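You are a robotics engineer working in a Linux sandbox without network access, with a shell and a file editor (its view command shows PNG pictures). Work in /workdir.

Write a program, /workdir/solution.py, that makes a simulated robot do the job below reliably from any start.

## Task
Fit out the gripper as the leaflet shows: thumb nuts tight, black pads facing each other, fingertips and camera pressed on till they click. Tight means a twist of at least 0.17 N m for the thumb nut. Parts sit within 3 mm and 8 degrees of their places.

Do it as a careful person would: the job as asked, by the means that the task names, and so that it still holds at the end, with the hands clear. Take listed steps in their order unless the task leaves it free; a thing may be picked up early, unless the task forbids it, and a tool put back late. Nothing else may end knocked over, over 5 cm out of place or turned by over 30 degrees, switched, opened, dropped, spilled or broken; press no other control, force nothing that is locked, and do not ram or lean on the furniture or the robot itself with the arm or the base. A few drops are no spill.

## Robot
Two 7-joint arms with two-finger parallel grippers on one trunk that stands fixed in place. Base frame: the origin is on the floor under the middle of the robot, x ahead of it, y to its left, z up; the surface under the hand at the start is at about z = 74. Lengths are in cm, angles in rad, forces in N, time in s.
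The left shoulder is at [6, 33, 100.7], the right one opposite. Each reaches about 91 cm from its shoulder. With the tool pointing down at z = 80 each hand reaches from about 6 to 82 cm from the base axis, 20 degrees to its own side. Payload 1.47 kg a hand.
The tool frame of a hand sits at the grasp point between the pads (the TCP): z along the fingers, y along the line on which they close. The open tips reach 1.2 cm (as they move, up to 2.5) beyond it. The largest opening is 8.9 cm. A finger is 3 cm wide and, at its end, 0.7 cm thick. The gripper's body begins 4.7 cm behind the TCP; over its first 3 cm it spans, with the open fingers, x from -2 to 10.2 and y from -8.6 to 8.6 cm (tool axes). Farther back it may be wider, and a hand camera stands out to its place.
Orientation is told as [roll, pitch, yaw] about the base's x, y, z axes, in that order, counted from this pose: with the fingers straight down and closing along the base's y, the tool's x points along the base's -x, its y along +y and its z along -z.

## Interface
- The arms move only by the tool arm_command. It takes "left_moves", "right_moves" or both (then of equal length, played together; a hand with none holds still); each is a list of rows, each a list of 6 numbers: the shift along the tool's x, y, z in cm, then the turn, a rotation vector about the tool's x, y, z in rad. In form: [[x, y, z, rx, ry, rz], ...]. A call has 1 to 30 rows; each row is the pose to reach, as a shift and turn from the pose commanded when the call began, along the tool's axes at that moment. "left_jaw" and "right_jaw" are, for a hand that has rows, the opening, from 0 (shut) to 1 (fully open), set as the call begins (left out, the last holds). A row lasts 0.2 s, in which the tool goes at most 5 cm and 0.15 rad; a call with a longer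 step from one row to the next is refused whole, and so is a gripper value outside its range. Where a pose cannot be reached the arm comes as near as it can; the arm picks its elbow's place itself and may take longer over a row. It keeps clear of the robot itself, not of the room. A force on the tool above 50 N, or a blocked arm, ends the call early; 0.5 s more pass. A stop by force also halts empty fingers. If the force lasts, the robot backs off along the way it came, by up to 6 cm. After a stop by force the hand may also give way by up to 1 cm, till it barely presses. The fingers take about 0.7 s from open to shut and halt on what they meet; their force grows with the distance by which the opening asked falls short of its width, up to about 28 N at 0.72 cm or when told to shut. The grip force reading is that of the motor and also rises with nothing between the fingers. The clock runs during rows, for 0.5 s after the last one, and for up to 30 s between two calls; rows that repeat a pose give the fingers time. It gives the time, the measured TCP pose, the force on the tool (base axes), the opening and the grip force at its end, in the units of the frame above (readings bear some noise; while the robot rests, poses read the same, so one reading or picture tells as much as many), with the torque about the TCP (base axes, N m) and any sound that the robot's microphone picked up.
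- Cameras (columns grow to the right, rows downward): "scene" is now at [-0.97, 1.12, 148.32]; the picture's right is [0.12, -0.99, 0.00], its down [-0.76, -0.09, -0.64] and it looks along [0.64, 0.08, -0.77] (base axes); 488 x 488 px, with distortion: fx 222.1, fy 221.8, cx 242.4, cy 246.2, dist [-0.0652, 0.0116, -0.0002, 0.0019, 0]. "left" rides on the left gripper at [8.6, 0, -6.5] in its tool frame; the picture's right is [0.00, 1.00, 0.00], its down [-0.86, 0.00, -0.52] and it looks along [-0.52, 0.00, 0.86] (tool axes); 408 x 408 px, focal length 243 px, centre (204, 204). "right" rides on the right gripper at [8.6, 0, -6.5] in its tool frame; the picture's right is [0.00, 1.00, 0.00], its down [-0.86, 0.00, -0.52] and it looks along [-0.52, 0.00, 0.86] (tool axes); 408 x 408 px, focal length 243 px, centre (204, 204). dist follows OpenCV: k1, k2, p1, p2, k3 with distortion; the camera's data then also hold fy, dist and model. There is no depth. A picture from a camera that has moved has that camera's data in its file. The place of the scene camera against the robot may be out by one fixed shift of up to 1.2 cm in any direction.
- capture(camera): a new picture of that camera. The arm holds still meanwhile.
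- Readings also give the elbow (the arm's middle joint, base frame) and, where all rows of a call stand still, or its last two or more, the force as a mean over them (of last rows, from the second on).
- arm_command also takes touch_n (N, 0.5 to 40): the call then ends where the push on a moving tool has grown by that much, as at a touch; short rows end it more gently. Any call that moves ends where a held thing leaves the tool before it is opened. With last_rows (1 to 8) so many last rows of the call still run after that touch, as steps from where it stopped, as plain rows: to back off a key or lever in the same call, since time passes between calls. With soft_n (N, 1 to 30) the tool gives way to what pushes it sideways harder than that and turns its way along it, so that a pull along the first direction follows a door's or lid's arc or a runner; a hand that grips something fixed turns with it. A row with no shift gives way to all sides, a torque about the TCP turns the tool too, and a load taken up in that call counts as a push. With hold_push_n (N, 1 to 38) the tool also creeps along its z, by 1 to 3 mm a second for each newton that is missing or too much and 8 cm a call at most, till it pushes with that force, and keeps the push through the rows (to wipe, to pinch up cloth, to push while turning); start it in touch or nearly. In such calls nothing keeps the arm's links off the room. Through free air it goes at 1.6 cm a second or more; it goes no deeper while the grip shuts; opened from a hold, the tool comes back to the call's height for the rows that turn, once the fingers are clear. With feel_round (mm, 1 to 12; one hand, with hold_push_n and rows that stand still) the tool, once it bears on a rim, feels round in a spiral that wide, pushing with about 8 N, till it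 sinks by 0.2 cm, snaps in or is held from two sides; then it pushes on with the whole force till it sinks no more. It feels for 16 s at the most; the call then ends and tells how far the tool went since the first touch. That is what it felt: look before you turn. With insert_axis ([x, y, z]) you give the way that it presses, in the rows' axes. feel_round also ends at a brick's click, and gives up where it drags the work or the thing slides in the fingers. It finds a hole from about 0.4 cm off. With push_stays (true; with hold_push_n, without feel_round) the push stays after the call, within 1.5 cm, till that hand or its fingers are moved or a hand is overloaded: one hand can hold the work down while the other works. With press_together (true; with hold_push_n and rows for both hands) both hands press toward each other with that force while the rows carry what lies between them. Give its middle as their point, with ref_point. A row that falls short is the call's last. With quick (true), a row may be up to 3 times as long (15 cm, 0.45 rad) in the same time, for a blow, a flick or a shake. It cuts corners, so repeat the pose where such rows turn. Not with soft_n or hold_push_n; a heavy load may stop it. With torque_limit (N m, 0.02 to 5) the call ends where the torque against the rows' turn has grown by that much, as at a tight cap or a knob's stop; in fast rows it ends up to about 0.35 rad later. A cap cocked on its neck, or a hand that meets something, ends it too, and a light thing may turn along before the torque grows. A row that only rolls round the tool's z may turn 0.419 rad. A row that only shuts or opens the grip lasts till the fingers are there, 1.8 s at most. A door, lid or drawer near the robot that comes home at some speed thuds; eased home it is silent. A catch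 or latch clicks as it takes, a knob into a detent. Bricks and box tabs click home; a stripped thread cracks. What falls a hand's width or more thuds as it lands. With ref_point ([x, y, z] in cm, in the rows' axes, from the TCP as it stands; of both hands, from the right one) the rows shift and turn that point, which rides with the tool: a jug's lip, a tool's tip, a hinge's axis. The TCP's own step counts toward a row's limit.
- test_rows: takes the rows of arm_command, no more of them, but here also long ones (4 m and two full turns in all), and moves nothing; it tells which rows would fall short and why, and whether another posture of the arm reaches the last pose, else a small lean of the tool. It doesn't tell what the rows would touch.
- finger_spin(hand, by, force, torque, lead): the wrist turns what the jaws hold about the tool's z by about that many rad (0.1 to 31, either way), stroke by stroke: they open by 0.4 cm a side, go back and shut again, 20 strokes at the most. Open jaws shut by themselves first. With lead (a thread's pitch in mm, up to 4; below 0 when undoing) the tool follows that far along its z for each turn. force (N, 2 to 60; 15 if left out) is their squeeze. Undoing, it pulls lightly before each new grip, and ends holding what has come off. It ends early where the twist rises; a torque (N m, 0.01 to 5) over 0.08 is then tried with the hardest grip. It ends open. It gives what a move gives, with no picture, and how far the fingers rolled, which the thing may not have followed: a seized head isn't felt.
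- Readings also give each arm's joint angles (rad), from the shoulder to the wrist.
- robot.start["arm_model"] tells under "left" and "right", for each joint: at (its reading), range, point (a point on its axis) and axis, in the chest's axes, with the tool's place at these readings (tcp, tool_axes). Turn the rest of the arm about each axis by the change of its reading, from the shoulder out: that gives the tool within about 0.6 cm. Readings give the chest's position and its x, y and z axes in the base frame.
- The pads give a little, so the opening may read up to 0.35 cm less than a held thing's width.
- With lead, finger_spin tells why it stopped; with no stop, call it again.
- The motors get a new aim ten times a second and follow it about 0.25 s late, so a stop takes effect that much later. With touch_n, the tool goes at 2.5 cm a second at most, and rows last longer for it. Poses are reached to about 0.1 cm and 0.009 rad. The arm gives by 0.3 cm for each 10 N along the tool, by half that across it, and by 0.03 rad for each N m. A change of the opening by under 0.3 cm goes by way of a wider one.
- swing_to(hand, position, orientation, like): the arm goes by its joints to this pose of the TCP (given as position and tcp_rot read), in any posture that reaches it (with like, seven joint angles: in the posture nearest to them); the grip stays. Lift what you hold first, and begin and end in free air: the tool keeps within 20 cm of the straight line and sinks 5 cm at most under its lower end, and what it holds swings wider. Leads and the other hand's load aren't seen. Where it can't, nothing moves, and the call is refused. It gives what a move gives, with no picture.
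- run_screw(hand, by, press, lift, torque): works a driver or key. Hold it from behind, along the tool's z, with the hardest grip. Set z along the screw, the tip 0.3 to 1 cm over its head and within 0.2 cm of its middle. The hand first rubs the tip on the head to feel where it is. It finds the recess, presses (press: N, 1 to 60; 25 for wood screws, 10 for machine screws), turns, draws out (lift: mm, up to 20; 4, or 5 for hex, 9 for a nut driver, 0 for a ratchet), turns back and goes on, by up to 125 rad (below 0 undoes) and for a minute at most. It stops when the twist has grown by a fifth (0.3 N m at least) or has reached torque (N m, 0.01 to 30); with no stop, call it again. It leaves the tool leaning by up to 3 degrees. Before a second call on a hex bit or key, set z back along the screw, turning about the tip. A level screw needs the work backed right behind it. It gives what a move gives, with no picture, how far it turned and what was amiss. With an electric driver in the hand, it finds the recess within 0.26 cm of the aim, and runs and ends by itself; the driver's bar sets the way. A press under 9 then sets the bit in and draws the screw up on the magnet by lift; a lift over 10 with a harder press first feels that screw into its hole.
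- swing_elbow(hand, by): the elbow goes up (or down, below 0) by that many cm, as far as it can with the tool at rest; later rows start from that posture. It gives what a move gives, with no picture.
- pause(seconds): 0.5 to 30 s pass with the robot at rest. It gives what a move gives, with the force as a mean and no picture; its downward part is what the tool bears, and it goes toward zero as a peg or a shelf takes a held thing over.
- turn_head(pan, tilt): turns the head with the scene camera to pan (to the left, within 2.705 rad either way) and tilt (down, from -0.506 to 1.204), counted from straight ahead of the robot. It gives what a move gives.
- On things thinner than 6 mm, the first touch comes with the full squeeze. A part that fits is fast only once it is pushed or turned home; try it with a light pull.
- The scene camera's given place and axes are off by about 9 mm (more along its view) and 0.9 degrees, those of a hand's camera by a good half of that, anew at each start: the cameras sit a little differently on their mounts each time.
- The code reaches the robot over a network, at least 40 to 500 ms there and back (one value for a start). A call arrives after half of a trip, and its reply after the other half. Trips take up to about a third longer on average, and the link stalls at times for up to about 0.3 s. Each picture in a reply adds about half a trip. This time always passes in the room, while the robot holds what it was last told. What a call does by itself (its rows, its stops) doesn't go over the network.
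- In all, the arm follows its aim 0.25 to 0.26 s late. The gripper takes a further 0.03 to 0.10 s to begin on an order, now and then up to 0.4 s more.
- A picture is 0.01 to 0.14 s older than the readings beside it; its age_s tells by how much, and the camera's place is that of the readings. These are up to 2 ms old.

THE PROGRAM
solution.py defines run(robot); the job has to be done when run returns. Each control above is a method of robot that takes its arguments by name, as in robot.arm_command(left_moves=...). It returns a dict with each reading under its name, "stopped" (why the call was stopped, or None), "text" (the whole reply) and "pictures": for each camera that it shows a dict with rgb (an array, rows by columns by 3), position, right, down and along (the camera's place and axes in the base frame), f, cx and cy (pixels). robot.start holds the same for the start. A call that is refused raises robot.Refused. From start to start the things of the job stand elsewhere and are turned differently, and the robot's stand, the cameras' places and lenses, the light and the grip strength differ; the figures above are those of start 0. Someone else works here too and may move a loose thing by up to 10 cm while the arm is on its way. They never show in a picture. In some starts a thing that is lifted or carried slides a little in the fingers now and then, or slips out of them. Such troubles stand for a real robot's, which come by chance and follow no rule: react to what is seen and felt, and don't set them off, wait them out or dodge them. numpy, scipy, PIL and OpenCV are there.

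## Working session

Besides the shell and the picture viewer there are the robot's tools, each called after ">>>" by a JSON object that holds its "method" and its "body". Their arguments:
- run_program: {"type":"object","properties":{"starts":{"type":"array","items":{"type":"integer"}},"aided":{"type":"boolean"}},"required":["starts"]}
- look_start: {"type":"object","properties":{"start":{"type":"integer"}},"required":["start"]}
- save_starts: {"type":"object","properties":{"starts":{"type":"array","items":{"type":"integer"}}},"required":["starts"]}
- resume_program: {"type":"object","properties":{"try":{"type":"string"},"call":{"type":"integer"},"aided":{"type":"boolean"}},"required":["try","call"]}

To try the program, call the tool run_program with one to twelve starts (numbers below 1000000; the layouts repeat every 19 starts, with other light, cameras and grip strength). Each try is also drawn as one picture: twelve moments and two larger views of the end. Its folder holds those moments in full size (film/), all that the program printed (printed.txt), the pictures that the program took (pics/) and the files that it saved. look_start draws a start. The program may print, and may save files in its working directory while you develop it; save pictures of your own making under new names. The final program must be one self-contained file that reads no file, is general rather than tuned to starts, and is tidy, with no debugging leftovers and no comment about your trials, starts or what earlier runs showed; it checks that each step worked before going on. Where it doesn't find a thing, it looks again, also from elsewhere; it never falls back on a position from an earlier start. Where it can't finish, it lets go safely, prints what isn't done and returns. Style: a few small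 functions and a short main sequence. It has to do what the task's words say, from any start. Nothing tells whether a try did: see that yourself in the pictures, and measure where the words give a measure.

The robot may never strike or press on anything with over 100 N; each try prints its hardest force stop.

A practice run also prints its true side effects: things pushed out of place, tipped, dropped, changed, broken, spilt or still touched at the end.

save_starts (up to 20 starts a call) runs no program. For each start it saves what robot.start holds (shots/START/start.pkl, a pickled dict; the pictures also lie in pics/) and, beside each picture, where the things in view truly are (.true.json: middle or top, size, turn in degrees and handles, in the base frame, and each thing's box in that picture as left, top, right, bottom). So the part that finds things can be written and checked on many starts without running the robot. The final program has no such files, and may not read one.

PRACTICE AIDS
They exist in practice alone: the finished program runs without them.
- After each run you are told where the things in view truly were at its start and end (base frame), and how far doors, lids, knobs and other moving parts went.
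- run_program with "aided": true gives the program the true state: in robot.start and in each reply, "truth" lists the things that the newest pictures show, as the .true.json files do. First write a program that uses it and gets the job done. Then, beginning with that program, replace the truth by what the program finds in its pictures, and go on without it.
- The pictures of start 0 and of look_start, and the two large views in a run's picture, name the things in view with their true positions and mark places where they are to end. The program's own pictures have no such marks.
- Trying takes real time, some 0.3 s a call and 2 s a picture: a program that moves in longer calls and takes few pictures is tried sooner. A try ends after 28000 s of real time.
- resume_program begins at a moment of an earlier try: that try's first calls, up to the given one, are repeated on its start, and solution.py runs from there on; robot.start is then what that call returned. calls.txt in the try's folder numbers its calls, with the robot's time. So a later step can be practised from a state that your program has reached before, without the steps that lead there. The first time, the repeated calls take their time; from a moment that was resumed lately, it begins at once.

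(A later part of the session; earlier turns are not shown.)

```bash
cd /workdir; cat src/4_vision.py src/5_find.py
```

```text
# ---------------------------------------------------------------- seeing

class View:
    """A picture of a hand camera."""

    def __init__(self, hand, picture):
        self.hand, self.jaws = hand, jaw_solids(hand.width)
        self.given = pose(picture["position"], turn_of(np.array([picture[k] for k in ("right", "down", "along")]).T))
        self.f, self.centre = picture["f"], np.array([picture["cx"], picture["cy"]]) - 0.5
        self.rgb = picture["rgb"].astype(np.float32) / 255
        self.lab = cv2.GaussianBlur(cv2.cvtColor(self.rgb, cv2.COLOR_RGB2Lab) * np.float32([1, 1.5, 1.5]), (0, 0), 0.6)
        shade = np.log(cv2.GaussianBlur(self.rgb, (0, 0), 0.8) + 0.03)
        self.tint = np.dstack([shade[..., 0] - shade[..., 1], shade[..., 2] - shade[..., 1], shade.mean(2)])
        self.locate()

    def locate(self):
        self.tool = pose(np.median(self.hand.offsets or [np.zeros(3)], 0)) @ self.given @ inv(MOUNT)
        self.camera = self.tool @ self.hand.mount
        self.eye, self.inward = self.camera[:3, 3], inv(self.camera)

    def colours(self):
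        return Colours(self)

    def project(self, P):
        Q = apply(self.inward, P)
        return Q[..., :2] / np.maximum(Q[..., 2:], 1e-3) * self.f + self.centre

    def shows(self, P, others=()):
        """Which points are in the picture and hidden neither by the hand nor by other things."""
        uv = self.project(P)
        seen = (uv > 5).all(1) & (uv < np.array(self.rgb.shape[1::-1]) - [6, 24]).all(1)
        for solids, T, margin in [(self.jaws, self.tool, 0.2)] + [(t.kind.solids, t.T, 0.04) for t in others]:
            if seen.any():
                back = inv(T)
                seen[seen] = ~hidden(solids, apply(back, P[seen]), apply(back, self.eye), margin)
        return seen

    def outline(self, thing, others=(), spacing=4.0):
        """The thing's visible edge points: their places, their pixels and the edges' normals in the picture."""
        gap = max(0.12, spacing * np.linalg.norm(thing.middle - self.eye) / self.f)
        P, D = thing.kind.outline(apply(inv(thing.T), self.eye), gap)
        P, D = apply(thing.T, P), D @ thing.T[:3, :3].T
        seen = self.shows(P, in_between(others, thing, self.eye))
        P, D = P[seen], D[seen]
        uv = self.project(P)
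        return P, uv, unit(self.project(P + 0.01 * D) - uv)[:, ::-1] * [1, -1]

    def nearest_edges(self, uv, normal, reach):
        """The offset along each normal to the likeliest edge, and its strength."""
        t = np.arange(-reach - 1, reach + 1.01, 0.5)
        across = uv[:, None] + t[:, None] * normal[:, None]
        profile = sum(sample(self.lab, across + a * normal[:, None, ::-1] * [-1, 1]) for a in (-1, 0, 1)) / 3
        slope = np.linalg.norm(profile[:, 2:] - profile[:, :-2], axis=2)
        peak = (slope[:, 1:-1] >= slope[:, :-2]) & (slope[:, 1:-1] > slope[:, 2:])
        merit = peak * np.sqrt(slope[:, 1:-1]) * np.exp(-(t[2:-2] / reach) ** 2)
        row, best = np.arange(len(uv)), merit.argmax(1)
        a, b, c = (slope[row, best + k] for k in range(3))
        return t[best + 2] + 0.5 * np.clip(0.5 * (a - c) / (a - 2 * b + c - 1e-9), -0.5, 0.5), b * (merit.max(1) > 0)


def sample(image, uv):
    return cv2.remap(image, uv.astype(np.float32), None, cv2.INTER_CUBIC, borderMode=cv2.BORDER_REPLICATE)


def in_between(others, thing, eye):
    """The other things that may hide a part of this one."""
    ray = thing.middle - eye
    return [t for t in others if t is not thing and t.kind.radius + thing.kind.radius > np.linalg.norm(
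        t.middle - eye - np.clip((t.middle - eye) @ ray / (ray @ ray), 0, 1) * ray)]


def edge_equations(view, thing, others, reach):
    """Rows that tie each edge offset to a step of the thing and to a step of the camera on its mount."""
    P, uv, normal = view.outline(thing, others)
    if len(P) < 4:
        return np.zeros((0, 6)), np.zeros((0, 6)), np.zeros(0), np.zeros(0)
    offset, strength = view.nearest_edges(uv, normal, reach)
    Q = apply(view.inward, P)
    slope = np.c_[normal, -(normal * Q[:, :2]).sum(1) / Q[:, 2]] * view.f / Q[:, 2:]
    world = slope @ view.camera[:3, :3].T
    return (np.c_[world, np.cross(P - thing.T[:3, 3], world)], -np.c_[slope, np.cross(Q, slope)],
            offset, np.clip((strength - 1) / 5, 0, 1))


def robust_step(J, offset, weight, reach, stiffness, gone):
    """Least squares that forgives stray edges, held to the prior from which it has already gone so far."""
    step = np.zeros(J.shape[1])
    for k in range(10):
        w = 4 * weight / (1 + ((offset - J @ step) / ((0.15 * reach + 0.1) * max(1, 4 - k))) ** 2) ** 2
        step = np.linalg.solve(J.T @ (J * w[:, None]) + stiffness, J.T @ (w * offset) - stiffness @ gone)
    return step


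def fit(thing, views, spread, others=(), axes=np.eye(3), reaches=(4, 2.5, 1.5, 1.5)):
    """Moves the thing onto its edges; spread is how far it may shift and turn along and about the axes.

    Returns the share of its outline that then lies on an edge.
    """
    frame = np.kron(np.eye(2), axes)
    stiffness, gone = frame @ np.diag(np.array(spread, float) ** -2) @ frame.T, np.zeros(6)
    for reach in reaches:
        J, _, offset, weight = map(np.concatenate, zip(*[edge_equations(v, thing, others, reach) for v in views]))
        if len(J) < 8:
            return 0.0
        step = robust_step(J, offset, weight, reach, stiffness, gone)
        thing.T, gone = nudged(thing.T, step), gone + step
    return np.sum(np.minimum(1, 2 * weight) * (np.abs(offset - J @ step) < 0.7)) / (len(J) + 5)


def calibrate(hands, stand, views):
    """Finds how each camera sits on its hand, along with the stand's place."""
    stiffness = np.diag(np.array([2, 2, 0.5, 1e-5, 1e-5, 0.1] + ([0.5] * 3 + [0.02] * 3) * len(hands)) ** -2.0)
    gone = np.zeros(len(stiffness))
    for hand in hands:
        hand.mount = MOUNT
    for reach in (12, 10, 7, 5, 3, 2, 1.5, 1.5):
        rows = []
        for view in views:
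            view.locate()
            of_stand, of_camera, offset, weight = edge_equations(view, stand, (), reach)
            rows.append((np.hstack([of_stand] + [of_camera * (h is view.hand) for h in hands]), offset, weight))
        J, offset, weight = map(np.concatenate, zip(*rows))
        step = robust_step(J, offset, weight, reach, stiffness, gone)
        stand.T, gone = nudged(stand.T, step[:6]), gone + step
        for hand, change in zip(hands, step[6:].reshape(-1, 6)):
            hand.mount = hand.mount @ pose(change[:3], change[3:])
    return np.mean(np.abs(offset - J @ step) < 0.7)


# ---------------------------------------------------------------- finding things

# log(red / green), log(blue / green) and log(brightness), less those of the table: mean and spread
PAINTS = {"table": ((0, 0, 0), (0.012, 0.014, 0.15)), "slate": ((0.08, 0.16, -0.42), (0.02, 0.025, 0.18)),
          "steel": ((0.075, 0.09, -0.1), (0.035, 0.04, 0.3)), "paper": ((0.11, 0.08, 0.3), (0.02, 0.02, 0.15)),
          "red": ((0.88, 0.06, -0.35), (0.16, 0.05, 0.25)), "blue": ((-0.13, 0.36, -0.6), (0.07, 0.1, 0.3)),
          "black": ((0.09, 0.12, -1.15), (0.06, 0.08, 0.35)), "brass": ((0.33, -0.8, -0.58), (0.06, 0.15, 0.3)),
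          "orange": ((0.73, -0.64, -0.63), (0.07, 0.16, 0.35)), "wood": ((0.3, -0.21, -0.25), (0.04, 0.06, 0.4)),
          "shell": ((0.08, 0.11, -0.35), (0.025, 0.04, 0.35))}
STRANGE = -1.5  # the misfit beyond which a pixel is taken for something else
SURE, FAIR = 1.1, 0.9  # merits of a match
CELL = 0.5
ON_TABLE = (0.6, 0.6, 0.03, 1e-5, 1e-5, 0.15)
ANYHOW = (0.6, 0.6, 0.6, 0.15, 0.15, 0.15)


class Colours:
    """How well the pixels of a view match the paints."""

    def __init__(self, view):
        self.view, hand = view, view.hand
        if hand.table_tint is None:
            hand.table_tint = np.median(view.tint[:len(view.tint) // 2], (0, 1))
        jaws = np.any([self.cover(s, view.tool, 15) for s in view.jaws], 0)
        table = (np.abs(view.tint - hand.table_tint)[..., :2].max(2) < 0.03) & ~jaws
        self.table = cv2.erode(table.astype(np.uint8), np.ones((7, 7))) > 0
        self.tint = view.tint - (np.median(view.tint[self.table], 0) if self.table.any() else hand.table_tint)
        self.blind = jaws | ~self.hull(np.argwhere(self.table)[:, ::-1], 3)
        self.misfits = {}

    def misfit(self, paint):
        if paint not in self.misfits:
            mean, spread = np.float32(PAINTS[paint])
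            blend = np.clip(self.tint @ (mean / spread ** 2) / (np.sum((mean / spread) ** 2) + 1e-6), 0.6, 1)
            off = (self.tint - blend[..., None] * mean) / spread
            self.misfits[paint] = 4 * np.log1p((off ** 2).sum(2) / 5) + np.log(spread).sum()
        return self.misfits[paint]

    def hull(self, uv, margin):
        mask = np.zeros(self.view.tint.shape[:2], np.uint8)
        if len(uv):
            corners = cv2.convexHull(np.int32(np.clip(uv, -20000, 20000).round()))
            cv2.polylines(cv2.fillConvexPoly(mask, corners, 1), [corners], True, 1, margin)
        return mask > 0

    def cover(self, solid, T, margin=5):
        """The pixels that a solid takes up."""
        P = apply(T, solid.skin(np.linalg.norm(solid.hi - solid.lo) / 8))
        return self.hull(self.view.project(P[apply(self.view.inward, P)[:, 2] > 1]), margin)

    def evidence(self, paints, known):
        """How much each pixel speaks for each paint (up to 1) or against it, beside the things already known."""
        usual = np.minimum(self.misfit("table"), STRANGE)
        blind, taken = self.blind.copy(), np.zeros_like(self.blind)
        for thing in known:
            for solid in thing.kind.solids:
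                mask = self.cover(solid, thing.T)
                if solid.paint in (None, "paper"):
                    blind |= mask
                else:
                    taken |= mask
                    usual[mask] = np.minimum(usual[mask], self.misfit(solid.paint)[mask])
        votes = np.tanh((usual - np.array([self.misfit(p) for p in paints])) / 2)
        votes[paints == "steel"] = np.maximum(votes[paints == "steel"], -0.5)
        votes = np.where(taken, np.maximum(votes, -0.25), votes) * ~blind
        return np.pad(votes, ((0, 0), (1, 1), (1, 1)))


def evidence_of(kind, views, known):
    return [(view, view.colours.evidence(np.unique(kind.spots[2]), known)) for view in views]


def votes_at(view, votes, P, paint=0):
    u, v = np.moveaxis(np.clip(view.project(P) + 1.5, 0, np.array(votes.shape[:0:-1]) - 1).astype(int), -1, 0)
    return votes[paint, v, u]


def telling(kind, poses):
    """The spots' normals, and which spots show their paint: the sides of steel only mirror the table."""
    N = kind.spots[1] @ np.swapaxes(poses[..., :3, :3], -1, -2)
    return N, N[..., 2] > np.where(kind.spots[2] == "steel", 0.6, -0.6)


def likely_poses(kind, evidence, centre, reach, turns):
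    """Yields, for one likely place after another, the poses in which the thing best fills its colours."""
    n, rim = int(reach / CELL), int(kind.radius / CELL) + 2
    side = np.arange(-n - rim, n + rim + 1) * CELL
    main = np.unique(kind.spots[2], return_counts=True)[1] > 0.12 * len(kind.spots[2])
    any_paint = [(view, votes[main].max(0, keepdims=True)) for view, votes in evidence]

    @functools.lru_cache(None)
    def layer(k):
        P = centre + grid(side, side, [(k + 0.5) * 2 * CELL])
        votes = np.array([votes_at(view, votes, P) for view, votes in any_paint])
        return (votes.sum(0) / (np.abs(votes).sum(0) + 1.5)).reshape(len(side), -1)

    def filled(T):
        P = apply(T, kind.spots[0][telling(kind, T)[1]][:70])
        cells = np.floor(P / [CELL, CELL, 2 * CELL] + [rim + 0.5, rim + 0.5, 0]).astype(int)
        return sum(layer(k)[i:i + 2 * n + 1, j:j + 2 * n + 1] for i, j, k in cells) / len(P)

    scores, places = np.array([filled(T).ravel() for T in turns]), grid(side[rim:-rim], side[rim:-rim], [0])
    while np.isfinite(scores).any():
        near = np.flatnonzero(np.linalg.norm(places - places[scores.max(0).argmax()], axis=1) < 1 + kind.radius / 2)
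        best = near[np.argsort(-scores[:, near], 1)[:, :8]]
        poses = np.repeat(turns, best.shape[1], 0)
        poses[:, :3, 3] += centre + places[best.ravel()]
        yield poses
        scores[:, near] = -np.inf


def support(kind, poses, evidence):
    """For each pose, the votes on the thing's faces summed over the views, and how many were cast."""
    P, paint = apply(poses, kind.spots[0]), np.unique(kind.spots[2], return_inverse=True)[1]
    N, counts = telling(kind, poses)
    facing = np.array([np.maximum((N * unit(view.eye - P)).sum(2), 0) for view, _ in evidence]) * counts
    votes = facing * [votes_at(view, votes, P, paint) for view, votes in evidence] / (0.4 * counts.sum(1).mean())
    return votes.sum((0, 2)), np.abs(votes).sum((0, 2))


def breed(kind, poses, evidence, spread):
    """Breeds these poses toward the one that the colours support best."""
    rng = np.random.default_rng(0)
    for scale in (2, 1.5, 1.5, 1, 1, 0.7, 0.7, 0.4):
        poses = poses[np.argsort(-support(kind, poses, evidence)[0])[:15]]
        young = [nudged(T @ pose(kind.middle), scale * rng.normal(0, spread) * rng.random())
                 for T in np.repeat(poses, 5, 0)]
        poses = np.concatenate([poses, young @ pose(-kind.middle)])
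    return poses[support(kind, poses, evidence)[0].argmax()]


def end_for_end(thing):
    """The thing's pose after half a turn about the middle of its first solid."""
    middle = (thing.kind.solids[0].lo + thing.kind.solids[0].hi) / 2
    return thing.T @ pose(middle, UP * np.pi) @ pose(-middle)


def judged(kind, T, evidence, known, spread):
    """Fits the thing from this pose on; gives its merit, by edges and by colours, and the thing."""
    thing = Thing(kind, T)
    edges = fit(thing, [view for view, _ in evidence], spread, known, reaches=(6, 4, 2.5, 1.5, 1.5))
    votes, cast = support(kind, thing.T[None], evidence)
    return edges + 0.7 * votes[0] / (cast[0] + 0.5) - 0.12 * (spread is ANYHOW), thing


def matches(kind, poses, evidence, known):
    """Yields the thing as fitted in the likeliest of its turns at one place, with its merit."""
    middle = apply(poses[0], kind.middle)
    evidence = [e for e in evidence if e[0].shows(apply(poses[0], kind.spots[0][:30]), known).any()]
    evidence = sorted(evidence, key=lambda e: np.linalg.norm(e[0].eye - middle))[:9]
    scores = support(kind, poses, evidence)[0] if evidence else np.zeros(len(poses))
    least = max(0.6 * scores.max(), 0.1)
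    for _ in range(4):
        if scores.max() < least:
            return
        alike = kind.turned(poses, poses[scores.argmax()]) < 0.7
        scores[alike] = 0
        for spread in (ON_TABLE, ANYHOW) if kind.grips else (ON_TABLE,):
            merit, thing = judged(kind, breed(kind, poses[alike], evidence, spread), evidence, known, spread)
            yield merit, thing
            if kind in (STAND, PLATE, TIP):
                yield judged(kind, end_for_end(thing), evidence, known, spread)
            if merit > 1.35:
                break


def find(kind, views, known, centre, reach, fallen=False):
    """The best match for a thing of this kind round a point on the table: its merit, and the thing or None."""
    evidence = evidence_of(kind, views, known)
    yaws = np.radians(np.arange(-45, 46, 9) if kind is LEAFLET else np.arange(0, 360, 15))
    turns = np.array([flat(0, 0, 0, yaw) @ rest for rest in kind.rests[:6 if fallen else 1] for yaw in yaws])
    best, found = 0.0, None
    for poses in itertools.islice(likely_poses(kind, evidence, centre, reach, turns), 6):
        best, found = max([(best, found), *matches(kind, poses, evidence, known)], key=lambda m: m[0])
        if best > SURE:
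            break
    return best, found


def refit(thing, views, known, table):
    """The thing as it now shows at its old place, flat on the table or else as it was, and the merit."""
    kind, evidence = thing.kind, evidence_of(thing.kind, views, known)
    rest = kind.rests[kind.face_down(thing.T)]
    level = judged(kind, flat(*thing.middle[:2], table, yaw_of(thing.T @ inv(rest))) @ rest, evidence, known, ON_TABLE)
    return max(level, judged(kind, thing.T, evidence, known, ANYHOW), key=lambda m: m[0])


def table_outline(views, height):
    """The corners of the piece of the table that these pictures show."""
    side = np.arange(-120, 120.0)
    P = grid(side[120:], side, [height])
    votes = np.array([votes_at(v, np.pad(v.colours.table, 1)[None], P) for v in views])
    return cv2.convexHull(np.float32(P[votes.any(0), :2]))[:, 0]
```

```bash
cd /workdir; cat src/6_plan.py src/7_look.py
```

```text
# ---------------------------------------------------------------- planning

PARKED = Kind("parked hand", [Rod(0, 0, 10.5, (-2, 45))])
CLUTTER = Kind("room for unseen things", [Box((20, 120), (-80, 80), (0, 8.5))])
BACK_OFF = 6.5
Plan = collections.namedtuple("Plan", "cost thing hand start grasp width slack goal turn")


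def clearance(world, hand, poses, width, things, load=None):
    """For each tool pose, the room left round the hand, the arm and the load (points in the tool frame)."""
    poses = np.asarray(poses)
    skin, berth = hand_skin(width)
    if load is not None:
        skin, berth = np.vstack([skin, load]), np.r_[berth, np.zeros(len(load))]
    wrist, elbow = hand.posture(poses)[2:]
    P = np.concatenate([apply(poses, skin), np.linspace(wrist, elbow, 4, axis=1)], 1)
    berth = np.r_[berth, 7, 7, 6, 5]
    room = np.minimum(P[..., 2] - world.table - berth, 3)
    for thing in things + world.walls + [Thing(PARKED, pose(h.home)) for h in world.hands if h is not hand]:
        Q = apply(inv(thing.T), P.reshape(-1, 3)).reshape(P.shape)
        near = thing.kind.bounds.distance(Q) - berth < room
        if near.any():
            gap = np.min([s.distance(Q[near]) for s in thing.kind.solids], 0)
            room[near] = np.minimum(room[near], gap - np.broadcast_to(berth, near.shape)[near])
    return room.min(1)


@functools.lru_cache(None)
def grasps(kind, rough):
    """Tool poses in the thing's frame, with the width between the pads and a cost; rough ones may be canted."""
    found = []
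    ways = [(depth, aside, 0) for depth in (1.5, 1.1, 0.7, 0.25) for aside in (0, -0.7, 0.7)]
    ways += [(depth, 0, cant) for depth in (1.1, 0.25) for cant in (-0.3, -0.18, 0.18, 0.3) if rough]
    for (middle, axis, width, cost), sign in itertools.product(kind.grips, (-1, 1)):
        for angle, (depth, aside, cant) in itertools.product(np.radians(np.arange(-180, 180, 10)), ways):
            y = sign * np.eye(3)[axis]
            z = pose(turn=y * angle)[:3, :3] @ np.eye(3)[axis - 1 if axis else 2]
            G = pose(middle)
            G[:3, :3] = np.c_[np.cross(y, z), y, z]
            G = G @ pose(turn=(cant, 0, 0)) @ pose((-aside, 0, depth - finger_end(width)))
            found.append((G, width + 3 * abs(cant), cost + abs(aside) + 1.2 * (1.5 - depth) + 30 * abs(cant)))
    return [np.array(column) for column in zip(*found)]


def backed(T, distance):
    return T @ pose((0, 0, -distance))


def cost_of(plan):
    return plan.cost if plan else np.inf


def room_to_grip(world, hand, thing, place, grasp, width, slack):
    """The room for gripping, or letting go of, the thing at this place, and for lifting or lowering it."""
    others, T = world.others(thing), place @ grasp
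    way_in = [backed(T, d) for d in (0, 1.5, 3, 4.5, BACK_OFF)]
    way_up = [raised(T, h) for h in (0, 1.5, 3.2)]
    if not np.isfinite(hand.strain(np.array(way_in + way_up))).all():
        return -1.0
    room = clearance(world, hand, way_in, width + slack, others + [Thing(thing.kind, place)]).min()
    return min(room, clearance(world, hand, way_up, width, others).min()) if room > 0 else room


def plan_move(world, thing, goals, turn=0.0, rough=False):
    """The hand and grasp that take the thing to one of the goals, and can turn it there; None if none does."""
    G, widths, costs = grasps(thing.kind, rough)
    turns = [flat(0, 0, 0, -angle) for angle in spaced(0, turn, 0.41)]
    ends = [(thing.T @ thing.kind.twins)[:, None], np.asarray(goals)[:, None] @ turns]
    ranked = []
    for hand in world.hands:
        strains = [end_strain(world, hand, places[:, :, None] @ G, widths).max(1) for places in ends]
        total = costs + strains[0].min(0) + 1.5 * strains[1].min(0) + (hand is not world.busy)
        ranked += [(total[i], i, hand, [s[:, i] for s in strains]) for i in np.flatnonzero(np.isfinite(total))]
    best = None
    for bound, i, hand, strains in sorted(ranked, key=lambda r: r[:2])[:400]:
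        if best and bound > best.cost - 0.3:
            break
        for slack in (1.8, 0.9):
            cost, chosen = costs[i] + (hand is not world.busy) + 1.5 * (slack < 1), []
            for places, strain, weight in zip(ends, strains, (1, 1.5)):
                for k in np.argsort(strain)[:min(8, np.isfinite(strain).sum())]:
                    if all(room_to_grip(world, hand, thing, T, G[i], widths[i], slack) > 0 for T in places[k]):
                        cost += weight * strain[k]
                        chosen.append(places[k, 0])
                        break
                else:
                    break
            if len(chosen) == 2:
                if not best or cost < best.cost:
                    best = Plan(cost, thing, hand, chosen[0], G[i], widths[i], slack, chosen[1], turn)
                break
    return best


def plan_fitting(world, thing, seat):
    """The plan that takes the thing straight to its seat, or None. A nut needs room for strokes there."""
    plans = [plan_move(world, thing, seat @ thing.kind.twins, turn) for turn in ((1.2, 0.8) if thing.kind is NUT else (0,))]
    return min(plans, key=lambda plan: cost_of(plan) - 4 * plan.turn if plan else np.inf)


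def free_spots(world, thing):
    """Two places on the table, one on either side, that are clear and within easy reach."""
    P = grid(np.arange(36, 66, 2.0), np.arange(-36, 38, 2.0), [world.table + 0.5])
    room = [t.kind.distance(apply(inv(t.T), P)) for t in world.others(thing) + world.walls]
    room += [[cv2.pointPolygonTest(world.outline, p[:2].tolist(), True) + 2 for p in P]]
    room = np.minimum(np.min(room, 0) - thing.kind.radius, 7)
    merits = [room - 0.15 * np.linalg.norm(P[:, :2] - (48, y), axis=1) for y in (-12, 12)]
    return [P[m.argmax(), :2] for m in merits]


def plan_shift(world, thing, seat):
    """The plan that sets the thing down on a free spot, as nearly as it can in the way that it will sit."""
    kind, lying = thing.kind, thing.kind.face_down(thing.T)
    spots, yaws = free_spots(world, thing), yaw_of(seat) + np.radians(np.arange(-180, 180, 20))
    sides = [kind.rests[k] for k in range(1, 5) if k != lying and lying]
    for rests, angles, rough in ((kind.rests[:1], yaws[7:12], False), (kind.rests[:1], yaws, False),
                                 (sides, yaws, False), ([kind.resting(turn_of(thing.T))], yaws, True)):
        goals = [flat(*p, world.table, yaw) @ rest for p in spots for yaw in angles for rest in rests]
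        plan = goals and plan_move(world, thing, goals, rough=rough)
        if plan:
            return plan
    return None


def end_strain(world, hand, T, widths):
    """The strain of tool poses, infinite where a finger would dig into the table."""
    lowest = (T[..., 2, 3] + finger_end(widths) * T[..., 2, 2] - 1.55 * np.abs(T[..., 2, 0])
              - (widths / 2 + 0.9) * np.abs(T[..., 2, 1]))
    return np.where(lowest > world.table + 0.1, hand.strain(T), np.inf)


def route(world, hand, B, width):
    """Via poses on which the hand and its load get to B without touching anything."""
    A, things = hand.aim, world.others(hand.held)
    load = apply(inv(hand.hold), hand.held.kind.skin) if hand.held else None
    room_a, room_b = clearance(world, hand, [A, B], width, things, load)

    def free(a, b):
        poses = np.array(hand.line(a, b, 1.5, 0.08))
        spare, roll = hand.posture(poses)[:2]
        from_a, from_b = (np.linalg.norm(poses[:, :3, 3] - T[:3, 3], axis=1) for T in (A, B))
        need = np.minimum(np.minimum(room_a + 0.1 * from_a, room_b + 0.1 * from_b) - 0.15, 1.2)
        return (spare.min() > 0.3 and np.abs(roll).max() < max(2.95, abs(roll[0]) + 0.01)
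                and (clearance(world, hand, poses, width, things, load) > need).all())

    def stations(T):
        inward = unit((hand.shoulder - T[:3, 3]) * [1, 1, 0])
        for rise, pull in itertools.product((0, 3, 6, 10, 14, 19, 25), (0, 7, 15, 25)):
            via = pose(UP * rise + inward * pull) @ T
            if rise + pull == 0 or free(T, via):
                yield via

    if free(A, B):
        return [B]
    pairs = itertools.product(stations(A), stations(B))
    for a, b in sorted(pairs, key=lambda p: apart(A, p[0])[0] + apart(*p)[0] + apart(p[1], B)[0])[:250]:
        if free(a, b):
            return [T for T, end in ((a, A), (b, B)) if apart(T, end)[0] > 0.1] + [B]
    raise Trouble(f"the {hand.name} hand has no free way")


def viewpoints(world, hand, point, distance):
    """Tool poses from which the camera looks at the point, and the cost of each."""
    poses = []
    for spin, pitch in grid(np.radians(np.arange(-180, 180, 15)), np.linspace(-0.6, 0.4, 6)):
        T = pose(turn=UP * spin) @ pose(turn=(0, pitch, 0)) @ DOWN
        T[:3, 3] = point - apply(T @ MOUNT, (0, 0, distance))
        poses.append(T)
    poses = np.array(poses)
    cost = hand.strain(poses)
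    poses, cost = poses[np.isfinite(cost)], cost[np.isfinite(cost)]
    things = world.things + [Thing(CLUTTER, flat(0, 0, world.table))]
    free = clearance(world, hand, poses, OPEN, things) > 1.3 if len(poses) else []
    return poses[free], cost[free]


# ---------------------------------------------------------------- going and looking

TABLE_MIDDLE, TABLE_REACH = (65, 0), 50


class World:
    """The two hands and all that is known about the table."""

    def __init__(self, robot):
        self.robot, self.table, self.outline = robot, 74.0, None
        self.hands = [Hand(robot, "left"), Hand(robot, "right")]
        self.things, self.lost, self.fitted, self.walls, self.busy = [], [], [], [], None

    def others(self, thing):
        return [t for t in self.things if t is not thing]

    def loose(self, kind):
        return [t for t in self.things if t.kind is kind and not t.fixed]

    def lose(self, thing, how):
        """Notes that the thing has to be found again; gives the trouble to raise."""
        self.things, self.lost = self.others(thing), self.lost + [thing]
        return Trouble(f"the {thing.kind.name} {how}")

    def spot(self, xy):
        return np.array([*xy[:2], self.table])


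def travel(world, hand, T, width=None):
    """Takes the hand to the pose, after parking the other one."""
    if world.busy not in (None, hand):
        park(world, world.busy)
    world.busy = hand
    for via in route(world, hand, T, hand.width if width is None else max(width, hand.width)):
        if not hand.go(via, 2.5 if hand.held else 4.0, width=width):
            raise Trouble(f"the {hand.name} hand was stopped on its way")


def park(world, hand):
    world.busy = hand
    travel(world, hand, tool_pose(hand.home, np.pi + np.clip(hand.roll, -2.2, 2.2)))
    world.busy = None


def sight(bearing, dip):
    return np.array([np.cos(bearing) * np.cos(dip), np.sin(bearing) * np.cos(dip), -np.sin(dip)])


def bearing_to(hand, point):
    return np.arctan2(*(point - hand.shoulder)[1::-1])


def look(world, hand, point, distance, along):
    """Takes a picture of the point, looking as nearly as it can along the given direction."""
    choices = []
    for farther in (0, 5, 12):
        poses, cost = viewpoints(world, hand, point, distance + farther)
        off = np.arccos(np.clip((poses @ MOUNT)[:, :3, 2] @ unit(along), -1, 1))
        choices += zip(0.1 * cost + off + 0.06 * farther, poses)
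    if not choices:
        raise Trouble("there is no place to look from")
    travel(world, hand, min(choices, key=lambda c: c[0])[1])
    if hand.width < OPEN - 0.5:
        hand.jaws(OPEN)
    return hand.capture()


def look_round(world, point, distance=26):
    """Pictures of the point from three sides, by the hand that is best placed."""
    hand = min(world.hands, key=lambda h: np.linalg.norm(point - h.shoulder) - 6 * (h is world.busy))
    ahead = bearing_to(hand, point)
    return [look(world, hand, point, distance, sight(ahead + turn, dip))
            for turn, dip in ((-1, 0.95), (0, 1.25), (1, 0.95))]


def overview(world, hand):
    """Pictures of this hand's half of the table."""
    return [look(world, hand, world.spot((x, y * hand.side)), 36, sight(bearing * hand.side, 1.05))
            for x, y, bearing in ((52, 24, 0), (76, 26, 0), (48, 0, -0.6))]


def round_the_stand(world, hand, stand):
    ahead = bearing_to(hand, stand.middle)
    return [look(world, hand, stand.middle, 25, sight(ahead + turn * hand.side, dip))
            for turn, dip in ((1.3, 1.1), (0.4, 0.65), (-0.3, 1.3), (-1.2, 0.9))]


def mark_table(world, views):
    """Notes where the table is, and takes its right edge for a wall."""
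    world.outline = table_outline(views, world.table)
    world.walls = [Thing(WALL, flat(0, min(world.outline[:, 1].min() + 1.5, -48), world.table))]


def seek(world, kind, views, centre, reach, fallen=False):
    """Finds a thing of this kind, taking more pictures, and then looking farther off, until it is sure."""
    elsewhere = sorted(grid((48, 68, 88), (-28, 0, 28)), key=lambda p: np.linalg.norm(p - centre[:2]))
    doubted = []
    while True:
        merit, thing = find(kind, views, world.things, world.spot(centre), reach, fallen)
        if merit > SURE:
            return thing
        if merit > 0.4 and len(doubted) < 5 and all(np.linalg.norm(thing.middle - p) > 4 for p in doubted):
            doubted.append(thing.middle)
            views += look_round(world, thing.middle, 22 + thing.kind.radius)
            merit, thing = find(kind, views, world.things, world.spot(thing.middle), 5, kind is not LEAFLET)
            if merit > FAIR:
                return thing
        elif elsewhere:
            views += look_round(world, world.spot(elsewhere.pop(0)), 32)
            reach = min(reach + 12, TABLE_REACH)
        else:
            raise Stuck(f"a {kind.name} was not found")


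def find_stand(world, views):
    """Finds the stand and calibrates the cameras on it; None if its edges don't fit."""
    stand = find(STAND, views, [], world.spot(TABLE_MIDDLE), 45)[1]
    leaflet = find(LEAFLET, views, [stand], world.spot(TABLE_MIDDLE), 55)[1] if stand else None
    if not leaflet:
        return None
    world.things = [stand, leaflet]
    for hand in world.hands[::-1]:
        views += round_the_stand(world, hand, stand)
    stand = find(STAND, views, [], world.spot(stand.middle), 8)[1] or stand
    trials = []
    for T in (stand.T, end_for_end(stand)):
        trial = Thing(STAND, T, fixed=True)
        trials.append((calibrate(world.hands, trial, views), trial, [hand.mount for hand in world.hands]))
    share, stand, mounts = max(trials, key=lambda t: t[0])
    for hand, mount in zip(world.hands, mounts):
        hand.mount = mount
    for view in views:
        view.locate()
    return stand if share > 0.68 else None


def learn_scene(world):
    """Finds the stand, then all the other things."""
    left, right = world.hands
    views = [View(hand, world.robot.start["pictures"][hand.name]) for hand in world.hands]
    park(world, right)
    views.append(right.capture())
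    mark_table(world, views)
    for _ in range(3):
        views += overview(world, left) + overview(world, right)
        mark_table(world, views)
        stand = find_stand(world, views)
        if stand:
            break
        views += look_round(world, world.spot(TABLE_MIDDLE), 38)
    else:
        raise Stuck("the stand was not found")
    world.table, world.things, world.fitted = stand.T[2, 3], [stand], [stand]
    mark_table(world, views)
    for kind in (LEAFLET, BODY, PLATE, REST, CAMERA, TIP, TIP, NUT, NUT, FINGER, FINGER):
        world.things.append(seek(world, kind, views, TABLE_MIDDLE, TABLE_REACH))


def find_lost(world):
    """Finds the things that are no longer where they were."""
    while world.lost:
        thing = world.lost[0]
        views = look_round(world, world.spot(thing.middle), 32)
        thing.T = seek(world, thing.kind, views, thing.middle, 16, fallen=True).T
        world.things.append(world.lost.pop(0))
```

```bash
cd /workdir; cat src/8_job.py; cat dev/aid.py dev/full.py dev/build.py dev/res.py
```

```text
# ---------------------------------------------------------------- handling a part

ON_PINS = (0.1, 0.1, 0.02, 1e-5, 1e-5, 0.03)
IN_HAND = (0.08, 0.05, 0.08, 0.01, 0.03, 0.01)
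SLID = (0.3, 0.05, 0.3, 0.02, 0.12, 0.02)
SEATED = (0.05, 0.05, 0.3, 0.02, 0.02, 0.05)


def confirm(world, thing, views):
    """Checks in these pictures that the thing is still at its place; gives its pose as they show it."""
    merit, seen = refit(thing, views, world.others(thing), world.table)
    if merit < 0.75:
        raise world.lose(thing, "is not where it was")
    return seen.T


def pick(world, plan):
    """Looks at the thing from afar and from close by, grips it and lifts it."""
    thing, hand = plan.thing, plan.hand
    thing.T = plan.start
    far = look(world, hand, thing.middle, 24, (thing.T @ plan.grasp @ MOUNT)[:3, 2])
    confirm(world, thing, [far])
    travel(world, hand, backed(thing.T @ plan.grasp, BACK_OFF), plan.width + plan.slack)
    near = hand.capture()
    confirm(world, thing, [near])
    thing.T = confirm(world, thing, [far, near])
    if room_to_grip(world, hand, thing, thing.T, plan.grasp, plan.width, plan.slack) < -0.15:
        raise Trouble(f"there is no room to grip the {thing.kind.name} this way")
    hand.slide(backed(thing.T @ plan.grasp, BACK_OFF - 1.5))
    if hand.slide(thing.T @ plan.grasp, touch_n=6) or apart(hand.at, thing.T @ plan.grasp)[0] < 0.35:
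        hand.jaws(max(0, plan.width - 2))
    if not max(0.5, plan.width - 1.2) < hand.width < plan.width + 0.4:
        let_go(hand, plan.width + plan.slack)
        raise world.lose(thing, "did not come between the fingers")
    missed = apply(inv(thing.T @ plan.grasp), hand.at[:3, 3]) * [1, 0, 1]
    hand.held, hand.hold, hand.grip = thing, plan.grasp @ pose(missed), hand.width
    hand.slide(raised(hand.aim, 3.2), 1.5)


def held_at(world, hand):
    """The pose of the held thing, after checking that the fingers still hold it."""
    thing = hand.held
    thing.T = hand.at @ inv(hand.hold)
    if hand.width < hand.grip - 0.6:
        hand.held = None
        raise world.lose(thing, "slipped out of the fingers")
    return thing.T


def see_hold(world, hand):
    """Looks how the held thing sits in the fingers; gives the picture."""
    thing, view = hand.held, hand.capture()
    held_at(world, hand)
    start, axes, others = view.tool @ inv(hand.hold), view.tool[:3, :3], world.others(thing)
    thing.T = start
    best = fit(thing, [view], IN_HAND, others, axes)
    if best < 0.6:
        for x, z, angle in grid((-0.5, 0, 0.5), (-0.4, 0.2, 0.8), (-0.2, 0, 0.2)):
            trial = Thing(thing.kind, view.tool @ pose((x, 0, z), (0, angle, 0)) @ inv(view.tool) @ start)
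            share = fit(trial, [view], SLID, others, axes, (7, 4, 2.5, 1.5, 1.5)) - 0.08
            if share > best:
                best, thing.T = share, trial.T
    hand.hold = inv(thing.T) @ view.tool
    return view


def let_go(hand, opening):
    """Eases off, opens the fingers and draws them back."""
    hand.send([hand.at])
    hand.jaws(opening)
    hand.held = None
    hand.slide(backed(hand.aim, BACK_OFF), touch_n=12)


def set_down(world, hand, goal, opening):
    """Stands the held thing on the table."""
    thing = hand.held
    travel(world, hand, raised(goal, 3) @ hand.hold)
    see_hold(world, hand)
    hand.slide(raised(goal, 2) @ hand.hold)
    hand.slide(raised(hand.aim, -3.2), 0.4, touch_n=3)
    held_at(world, hand)
    let_go(hand, opening)
    thing.T = confirm(world, thing, [hand.capture()])


def put_aside(world, hand):
    """Sets the held thing down on a free spot; if it is stuck where it is, lets go of it there."""
    thing = hand.held
    rest = thing.kind.rests[thing.kind.face_down(held_at(world, hand))]
    if not hand.slide(raised(hand.aim, 1.5), 0.5, touch_n=12) and hand.force[2] < -6:
        let_go(hand, hand.grip + 0.9)
        raise world.lose(thing, "is stuck")
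    goals = [flat(*p, world.table, yaw) @ rest for p in free_spots(world, thing) for yaw in spaced(0, 6, 0.3)]
    set_down(world, hand, min(goals, key=lambda T: hand.strain(T @ hand.hold)), hand.grip + 1.8)


def shift(world, thing, seat):
    """Brings the thing to a spot from which it is easier to fit."""
    plan = plan_shift(world, thing, seat)
    if not plan:
        raise world.lose(thing, "cannot be gripped where it seems to lie")
    pick(world, plan)
    set_down(world, plan.hand, plan.goal, plan.width + plan.slack)


def persist(world, step, *arguments):
    """Repeats a step until it says that it is done; after a mishap it first empties the hand and looks again."""
    for _ in range(12):
        try:
            if world.busy and world.busy.held:
                put_aside(world, world.busy)
            find_lost(world)
            if step(world, *arguments):
                return
        except Trouble as trouble:
            print("Trying again:", trouble)
    raise Stuck("a step failed too often")


# ---------------------------------------------------------------- fitting the parts

# The leaflet's steps: the part, the step whose part it sits on (0 is the stand) and its seat on that part.
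STEPS = ([(PLATE, 0, flat(0, 0, 4)), (BODY, 0, flat(0, 0, 4.7))]
         + [(FINGER, 2, flat(0, 4.4 * s, 6.7, -s * np.pi / 2)) for s in (1, -1)]
         + [(NUT, 2, flat(0, 6.3 * s, 7.5)) for s in (1, -1)]
         + [(TIP, finger, flat(2.5, 0, 5.9)) for finger in (3, 4)] + [(CAMERA, 1, flat(-6.6, 0, 0.7))])


def hover(world, hand, support, seat):
    """Brings the held thing just over its pins, by sight of both; gives the seat's pose."""
    thing = hand.held
    travel(world, hand, raised(support.T @ seat, thing.kind.engage + 1.2) @ hand.hold)
    for k in range(4):
        view = see_hold(world, hand)
        if support.kind is not STAND:
            fit(support, [view], ON_PINS, world.things, reaches=(3, 2, 1.5))
        above = raised(support.T @ seat, thing.kind.engage + 0.4)
        if clearance(world, hand, [support.T @ seat @ hand.hold], hand.width, world.others(thing)) < -0.3:
            raise Trouble(f"the {thing.kind.name} sits badly in the fingers")
        off, turned = apart(above, thing.T)
        hand.slide(above @ inv(thing.T) @ hand.aim)
        if k and off < 0.15 and turned < 0.03:
            break
    return support.T @ seat


def insert(world, hand, support, seat):
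    """Lowers the held thing over its pins; a fingertip or the camera is pressed on until it clicks."""
    kind = hand.held.kind
    force, gap = {NUT: (4, 0.78), TIP: (18, 0.35), CAMERA: (18, 0.35)}.get(kind, (10, 0.3))
    for attempt in range(3):
        goal = hover(world, hand, support, seat)
        hand.slide(raised(hand.aim, -kind.engage - 1 - 0.12 * force), 0.4, touch_n=force)
        clicked = bool(hand.reply.get("heard"))
        if attempt and held_at(world, hand)[2, 3] - goal[2, 3] > gap:
            hand.send([hand.aim] * 2, hold_push_n=force, feel_round=3, insert_axis=(-hand.aim[2, :3]).tolist())
            clicked |= bool(hand.reply.get("heard"))
        if held_at(world, hand)[2, 3] - goal[2, 3] < gap and (clicked or kind not in (TIP, CAMERA)):
            return goal
        hand.slide(raised(hand.at, kind.engage + 1.2), 1.0, touch_n=15)
    raise Trouble(f"the {kind.name} does not go on")


def tighten(hand, plan, goal):
    """Runs the nut down its stud, stroke by stroke, and tightens it; tells whether it got tight."""

    def turned():
        return wrap(-yaw_of(inv(goal) @ hand.aim @ inv(hand.hold)))

    def arc(end, step, height=0.1):
        angles = np.linspace(turned(), end, int(abs(end - turned()) / step) + 2)[1:]
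        return [goal @ flat(0, 0, height, -angle) @ hand.hold for angle in angles]

    def stroke(limit, step):
        hand.send([hand.aim] + arc(0, 0.13), plan.width + 0.8)
        hand.send([hand.aim] * 2, 0)
        return not hand.send(arc(plan.turn, step), torque_limit=limit)

    hand.send(arc(plan.turn, 0.13, (inv(goal) @ hand.held.T)[2, 3] - 0.1), torque_limit=0.2)
    total = turned()
    while total < 60:
        stiff = stroke(0.2, 0.13)
        total += max(turned(), 0.5)
        if stiff and total > 20:
            stroke(0.3, 0.06)
            if any(stroke(limit, 0.06) and turned() < 0.6 for limit in (0.3, 0.25, 0.21)):
                return True
    return False


def check_seat(world, hand, thing, goal):
    """Checks by sight that the thing sits at its place."""
    views = [hand.capture()]
    for _ in range(2):
        trials = [Thing(thing.kind, raised(goal, height)) for height in (0, 0.4, 0.8, 1.3)]
        shares = [fit(trial, views, SEATED, world.others(thing)) for trial in trials]
        off, turned = apart(trials[np.argmax(shares + 0.04 * np.eye(4)[0])].T, goal)
        if max(shares) > 0.45 and off < 0.25 and turned < 0.12:
            thing.T, thing.fixed = goal, True
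            return
        views += look_round(world, thing.middle, 22)
    raise world.lose(thing, "does not sit at its place")


def fit_part(world, kind, support, seat):
    """Fetches a part of this kind and fits it; gives False if it only brought the part to a better spot."""
    plans = [(plan_fitting(world, thing, support.T @ seat), thing) for thing in world.loose(kind)]
    plan, thing = min(plans, key=lambda p: cost_of(p[0]))
    if not plan or plan.cost > max(12, cost_of(plan_shift(world, thing, support.T @ seat)) + 4) and not thing.shifted:
        shift(world, thing, support.T @ seat)
        thing.shifted = True
        return False
    pick(world, plan)
    goal = insert(world, plan.hand, support, inv(support.T) @ plan.goal)
    tight = kind is not NUT or tighten(plan.hand, plan, goal)
    let_go(plan.hand, plan.width + plan.slack)
    if not tight:
        raise world.lose(thing, "does not get tight")
    check_seat(world, plan.hand, thing, goal)
    world.fitted.append(thing)
    return True


def clear_the_way(world):
    """Brings forward a part that the growing gripper would shut in; gives True if there is none."""
    future, seats = copy.copy(world), [world.fitted[0].T]
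    for kind, support, seat in STEPS:
        seats.append(seats[support] @ seat)
        later, thing = min(((cost_of(plan_shift(future, t, seats[-1])), t) for t in future.loose(kind)),
                           key=lambda c: c[0])
        if later > 9 and not thing.shifted and cost_of(plan_shift(world, thing, seats[-1])) < later - 4:
            shift(world, thing, seats[-1])
            thing.shifted = True
            return False
        future.things = future.others(thing) + [Thing(kind, seats[-1], fixed=True)]
    return True


def finish(world):
    """Sets down whatever the hand still holds and takes the hand away."""
    hand = world.busy
    with contextlib.suppress(Trouble):
        if hand and hand.held:
            put_aside(world, hand)
    with contextlib.suppress(Trouble):
        if hand:
            park(world, hand)


def run(robot):
    world = World(robot)
    try:
        learn_scene(world)
        persist(world, clear_the_way)
        for kind, support, seat in STEPS:
            persist(world, fit_part, kind, world.fitted[support], seat)
    except (Trouble, Stuck) as trouble:
        left = STEPS[max(len(world.fitted) - 1, 0):]
        print(f"Stopped: {trouble}. Not fitted:", ", ".join(kind.name for kind, _, _ in left))
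    finish(world)
# ---- dev only
import pickle, base64, time as _time
np.set_printoptions(suppress=True,precision=3,linewidth=200)
KINDS={k.name:k for k in (STAND,LEAFLET,WALL,REST,PLATE,BODY,FINGER,NUT,TIP,CAMERA)}
def from_truth(t):
    k=KINDS.get(t['name']); c=np.array(t['centre']); yaw=np.radians(t['yaw'])
    if k is None: return None
    yaw+={PLATE:np.pi/2,BODY:np.pi/2,REST:np.pi/2,FINGER:np.pi,TIP:np.pi,CAMERA:np.pi/2,NUT:0}[k]
    T=flat(*c,yaw)@pose(-k.middle)
    if t['tilt']==0 and abs(t['foot_top_z'][0]-74)<.15: T[2,3]=74
    return Thing(k,T)
def show(T): return f"{T[:3,3]} {turn_of(T)}"
def dump(world,tag):
    allt=world.things+world.lost
    st=dict(arm_model={h.name:h.model for h in world.hands},table=world.table,outline=world.outline,walls=[t.T for t in world.walls],fitted=[allt.index(t) for t in world.fitted],nlost=len(world.lost),busy=world.busy and world.busy.name,things=[(t.kind.name,t.T,t.fixed,{k:v for k,v in t.__dict__.items() if k not in('kind','T','fixed','views')}) for t in allt],
      hands=[dict(mount=h.mount,offsets=h.offsets,aim=h.aim,at=h.at,width=h.width,hold=h.hold,grip=h.grip,tint=h.table_tint,joints=h.joints,held=allt.index(h.held) if h.held else None) for h in world.hands],call=CALLS[0])
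    pickle.dump(st,open(f'state_{tag}.pkl','wb'))
def restore(robot,st):
    w=World(robot); w.table=st['table']; w.things=[]
    for n,T,f,extra in st['things']:
        t=Thing(KINDS[n],T,f); t.__dict__.update(extra); w.things.append(t)
    for h,s in zip(w.hands,st['hands']):
        h.mount,h.offsets,h.aim,h.hold=s['mount'],s['offsets'],s['aim'],s['hold']; h.held=None if s['held'] is None else w.things[s['held']]
        h.grip,h.table_tint=s.get('grip'),s.get('tint')
        if h.name==st['busy']: w.busy=h
        if isinstance(robot,globals().get('Kin',())): robot.T[h.name]=h.at=h.aim; h.width=s['width']; h.roll=h.posture(h.aim)[1]
    if 'walls' in st:
        w.outline=st['outline']; w.walls=[Thing(WALL,T) for T in st['walls']]; w.fitted=[w.things[i] for i in st['fitted']]
        n=len(w.things)-st['nlost']; w.things,w.lost=w.things[:n],w.things[n:]
    CALLS[0]=st['call']
    return w
CALLS=[0]; LOG=[]; NOW=[0]; _log=open('log.txt','w'); _print=print
def log(*a): _print(f'{CALLS[0]:4d} {NOW[0]:4.0f}',*a,file=_log,flush=True)
def print(*a): log('PRINT',*a); _print(f'[{CALLS[0]}]',*a)
class Spy:
    def __init__(s,robot,st=None):
        s.r=robot; s.start=dict(robot.start)
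        if st: s.start.setdefault('arm_model',st['arm_model'])
        s.Refused=robot.Refused
    def __getattr__(s,n):
        f=getattr(s.r,n)
        def g(**k):
            try: r=f(**k)
            except s.Refused as e: log('REFUSED',n,e); raise
            CALLS[0]+=1; NOW[0]=r.get('time',NOW[0])
            LOG.append((n,k,{a:b for a,b in r.items() if a not in('pictures',)}))
            extra=[l for l in r['text'].split('\n') if not l.startswith(('time','left_','right_','chest','head pan','taken','truth','left joints','right joints')) and l.strip()]
            txt=' | '.join(extra).replace("the commanded pose now lies on the row's line, as far along as the tool got",'').replace('the force on the tool changed by as much as was asked','touch').replace('the commanded pose is now the measured one','').replace('stopped in ','')
            h='left' if 'left_moves' in k else 'right'
            if r['stopped'] or extra: log(f'   {n[:6]}:',txt[:260] or r['stopped'],'F',r.get(h+'_force'),'Tz',r.get(h+'_torque',[0]*3)[2],'w',r.get(h+'_gripper_width'))
            return r
        return g
_capture=Hand.capture
VIEWLOG=[]
def capture(self):
    v=_capture(self); v.call=CALLS[0]; v.width=self.width; v.index=len(VIEWLOG)
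    VIEWLOG.append(dict(call=v.call,hand=self.name,width=self.width,at=self.at,aim=self.aim,given=v.given,f=v.f,centre=v.centre,rgb=cv2.imencode('.png',(v.rgb[...,::-1]*255).round().astype(np.uint8))[1] if KEEP[0] else None))
    return v
Hand.capture=capture; KEEP=[False]
def describe(p): return f"cost {p.cost:.1f} {p.hand.name} w{p.width:.1f}+{p.slack} turn {p.turn} from {p.thing.middle.round(1)} G{p.grasp[:3,3].round(1)} pick {np.degrees(spin_and_lean(p.start@p.grasp)[0]):.0f}/{np.degrees(np.linalg.norm(spin_and_lean(p.start@p.grasp)[1])):.0f} place {np.degrees(spin_and_lean(p.goal@p.grasp)[0]):.0f}/{np.degrees(np.linalg.norm(spin_and_lean(p.goal@p.grasp)[1])):.0f}" if p else 'NO PLAN'
FITS=[]; SHARES=[]
def after(name,f):
    old=globals()[name]
    def g(*a,**k):
        T0=[x.T for x in a if isinstance(x,Thing)]; SHARES.clear() if name in('see_hold','check_seat') else 0
        H0=a[1].hold if name=='see_hold' else None
        r=old(*a,**k); f(r,H0 if name=='see_hold' else T0,*a,**k); return r
    globals()[name]=g
def before(name,f):
    old=globals()[name]
    def g(*a,**k): f(*a,**k); return old(*a,**k)
    globals()[name]=g
def delta(A,B): return f"{(B[:3,3]-A[:3,3]).round(2)} {turn_of(B@inv(A)).round(3)}"
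def keep(tag,thing,views,others): FITS.append(dict(tag=tag,call=CALLS[0],kind=thing.kind.name,T=thing.T,views=[(getattr(v,'index',-1),v.camera,v.tool) for v in views],others=[(t.kind.name,t.T) for t in others if t is not thing])); return f'#{len(FITS)-1}'
def _fit(r,T0,thing,views,spread,others=(),*a,**k):
    SHARES.append(round(float(r),2))
    if spread is ON_PINS: log('   support',keep('support',thing,views,others),f'q={r:.2f}',delta(T0[0],thing.T))
    if spread is SEATED: log('     seat',keep('seat',thing,views,others),f'q={r:.2f}',show(thing.T))
after('fit',_fit)
after('find',lambda r,T0,kind,views,known,*a,**k: log('  find',kind.name,len(views),f'{r[0]:.2f}',r[1] and (keep('find',r[1],views,known),r[1].middle.round(1),turn_of(r[1].T).round(2))))
after('refit',lambda r,T0,thing,views,known,*a: log('   refit',keep('refit',r[1],views,known),f'{r[0]:.2f}',delta(T0[0],r[1].T)))
after('calibrate',lambda r,T0,h,st,v: log('  cal',f'{r:.2f}',show(st.T)))
after('see_hold',lambda r,H0,w,h: log('   hold',keep('hold',h.held,[r],w.things),'q',SHARES[0],max(SHARES),'moved',delta(inv(H0),inv(h.hold)),'w',h.width))
after('check_seat',lambda r,T0,w,h,t,goal: log('  seated',show(goal)))
after('insert',lambda r,T0,w,h,*a: log('  inserted',delta(r,h.at@inv(h.hold))))
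after('tighten',lambda r,T0,*a: log('  tight',r))
before('pick',lambda w,p: log(' pick',p.thing.kind.name,describe(p)))
before('shift',lambda w,t,s: print('shift',t.kind.name))
before('let_go',lambda h,o: log('  let go F',h.force,'w',h.width))
def save_all():
    pickle.dump(FITS,open('fits.pkl','wb')); pickle.dump(VIEWLOG,open('views.pkl','wb')); pickle.dump(LOG,open('log.pkl','wb'))
def checkpoint(w,*a):
    h=w.busy or w.hands[0]; h.send([h.aim]); dump(w,CALLS[0]); log('== state',len(w.fitted),*[x.name for x in a if isinstance(x,Kind)]); save_all()
for _n in ('fit_part','clear_the_way'): before(_n,checkpoint)
before('find_lost',lambda w: checkpoint(w) if w.lost else 0)
WORLD=[None]; SAID=set()
before('persist',lambda w,*a: WORLD.__setitem__(0,w))
def _truth(v):
    w=WORLD[0]; tr=LOG[-1][2].get('truth')
    if not w or not tr: return
    for t in tr:
        k=KINDS.get(t['name'])
        if k is None or not k.grips and k is not REST: continue
        mids=[apply(h.at@inv(h.hold),k.middle) for h in w.hands if h.held and h.held.kind is k]+[x.middle for x in w.things if x.kind is k]
        d=min([np.linalg.norm(m-t['centre']) for m in mids]+[99]); key=(t['name'],tuple(np.round(t['centre'])))
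        if d>.4 and key not in SAID: SAID.add(key); log('  TRUTH',t['name'],t['centre'],'yaw',t['yaw'],'tilt',t['tilt'],f'off {d:.1f}')
_cap2=Hand.capture
def _cap3(self):
    v=_cap2(self); _truth(v); return v
Hand.capture=_cap3
_run=run
def run(robot):
    try: _run(Spy(robot))
    finally: save_all(); log('END')
import sys,glob,pickle,json,base64
src=''.join(open(f).read() for f in sorted(glob.glob('/workdir/src/[0-9]*.py')))
if len(sys.argv)>1:
    src+=open('/workdir/dev/aid.py').read()+open('/workdir/dev/'+sys.argv[1]).read()
    if '__STANDS__' in src:
        st=pickle.load(open('/workdir/tmp/stands.pkl','rb')); d={}
        for s in range(19):
            t=[t for t in json.load(open(f'/workdir/shots/{s}/pics/000_scene.true.json'))['things'] if t['name']=='camera plate']
            t=t or [t for t in json.load(open(f'/workdir/shots/{s}/pics/000_left.true.json'))['things'] if t['name']=='camera plate']
            t=t[0]; d[(t['centre'][0],t['centre'][1],t['yaw'],s)]=(round(float(st[s]['x']),1),round(float(st[s]['y']),1))
        src=src.replace('__STANDS__',repr(d))
    src=src.replace('__N__',sys.argv[3] if len(sys.argv)>3 else '9')
    if len(sys.argv)>2:
        b=open(sys.argv[2],'rb').read(); src=src.replace('__STATE__','pickle.loads(base64.b64decode(%r))'%base64.b64encode(b)); print('call',pickle.loads(b)['call'])
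else: src=src.rstrip()+'\n'
compile(src,'s','exec'); open('/workdir/solution.py','w').write(src)
ST=__STATE__
def run(robot):
    world=restore(Spy(robot,ST),ST)
    try:
        if len(world.fitted)==1: persist(world,clear_the_way)
        for kind, support, seat in STEPS[len(world.fitted)-1:][:__N__]: persist(world, fit_part, kind, world.fitted[support], seat)
    except (Trouble,Stuck) as t: print('Stopped',t)
    finally: save_all()
    finish(world)
```

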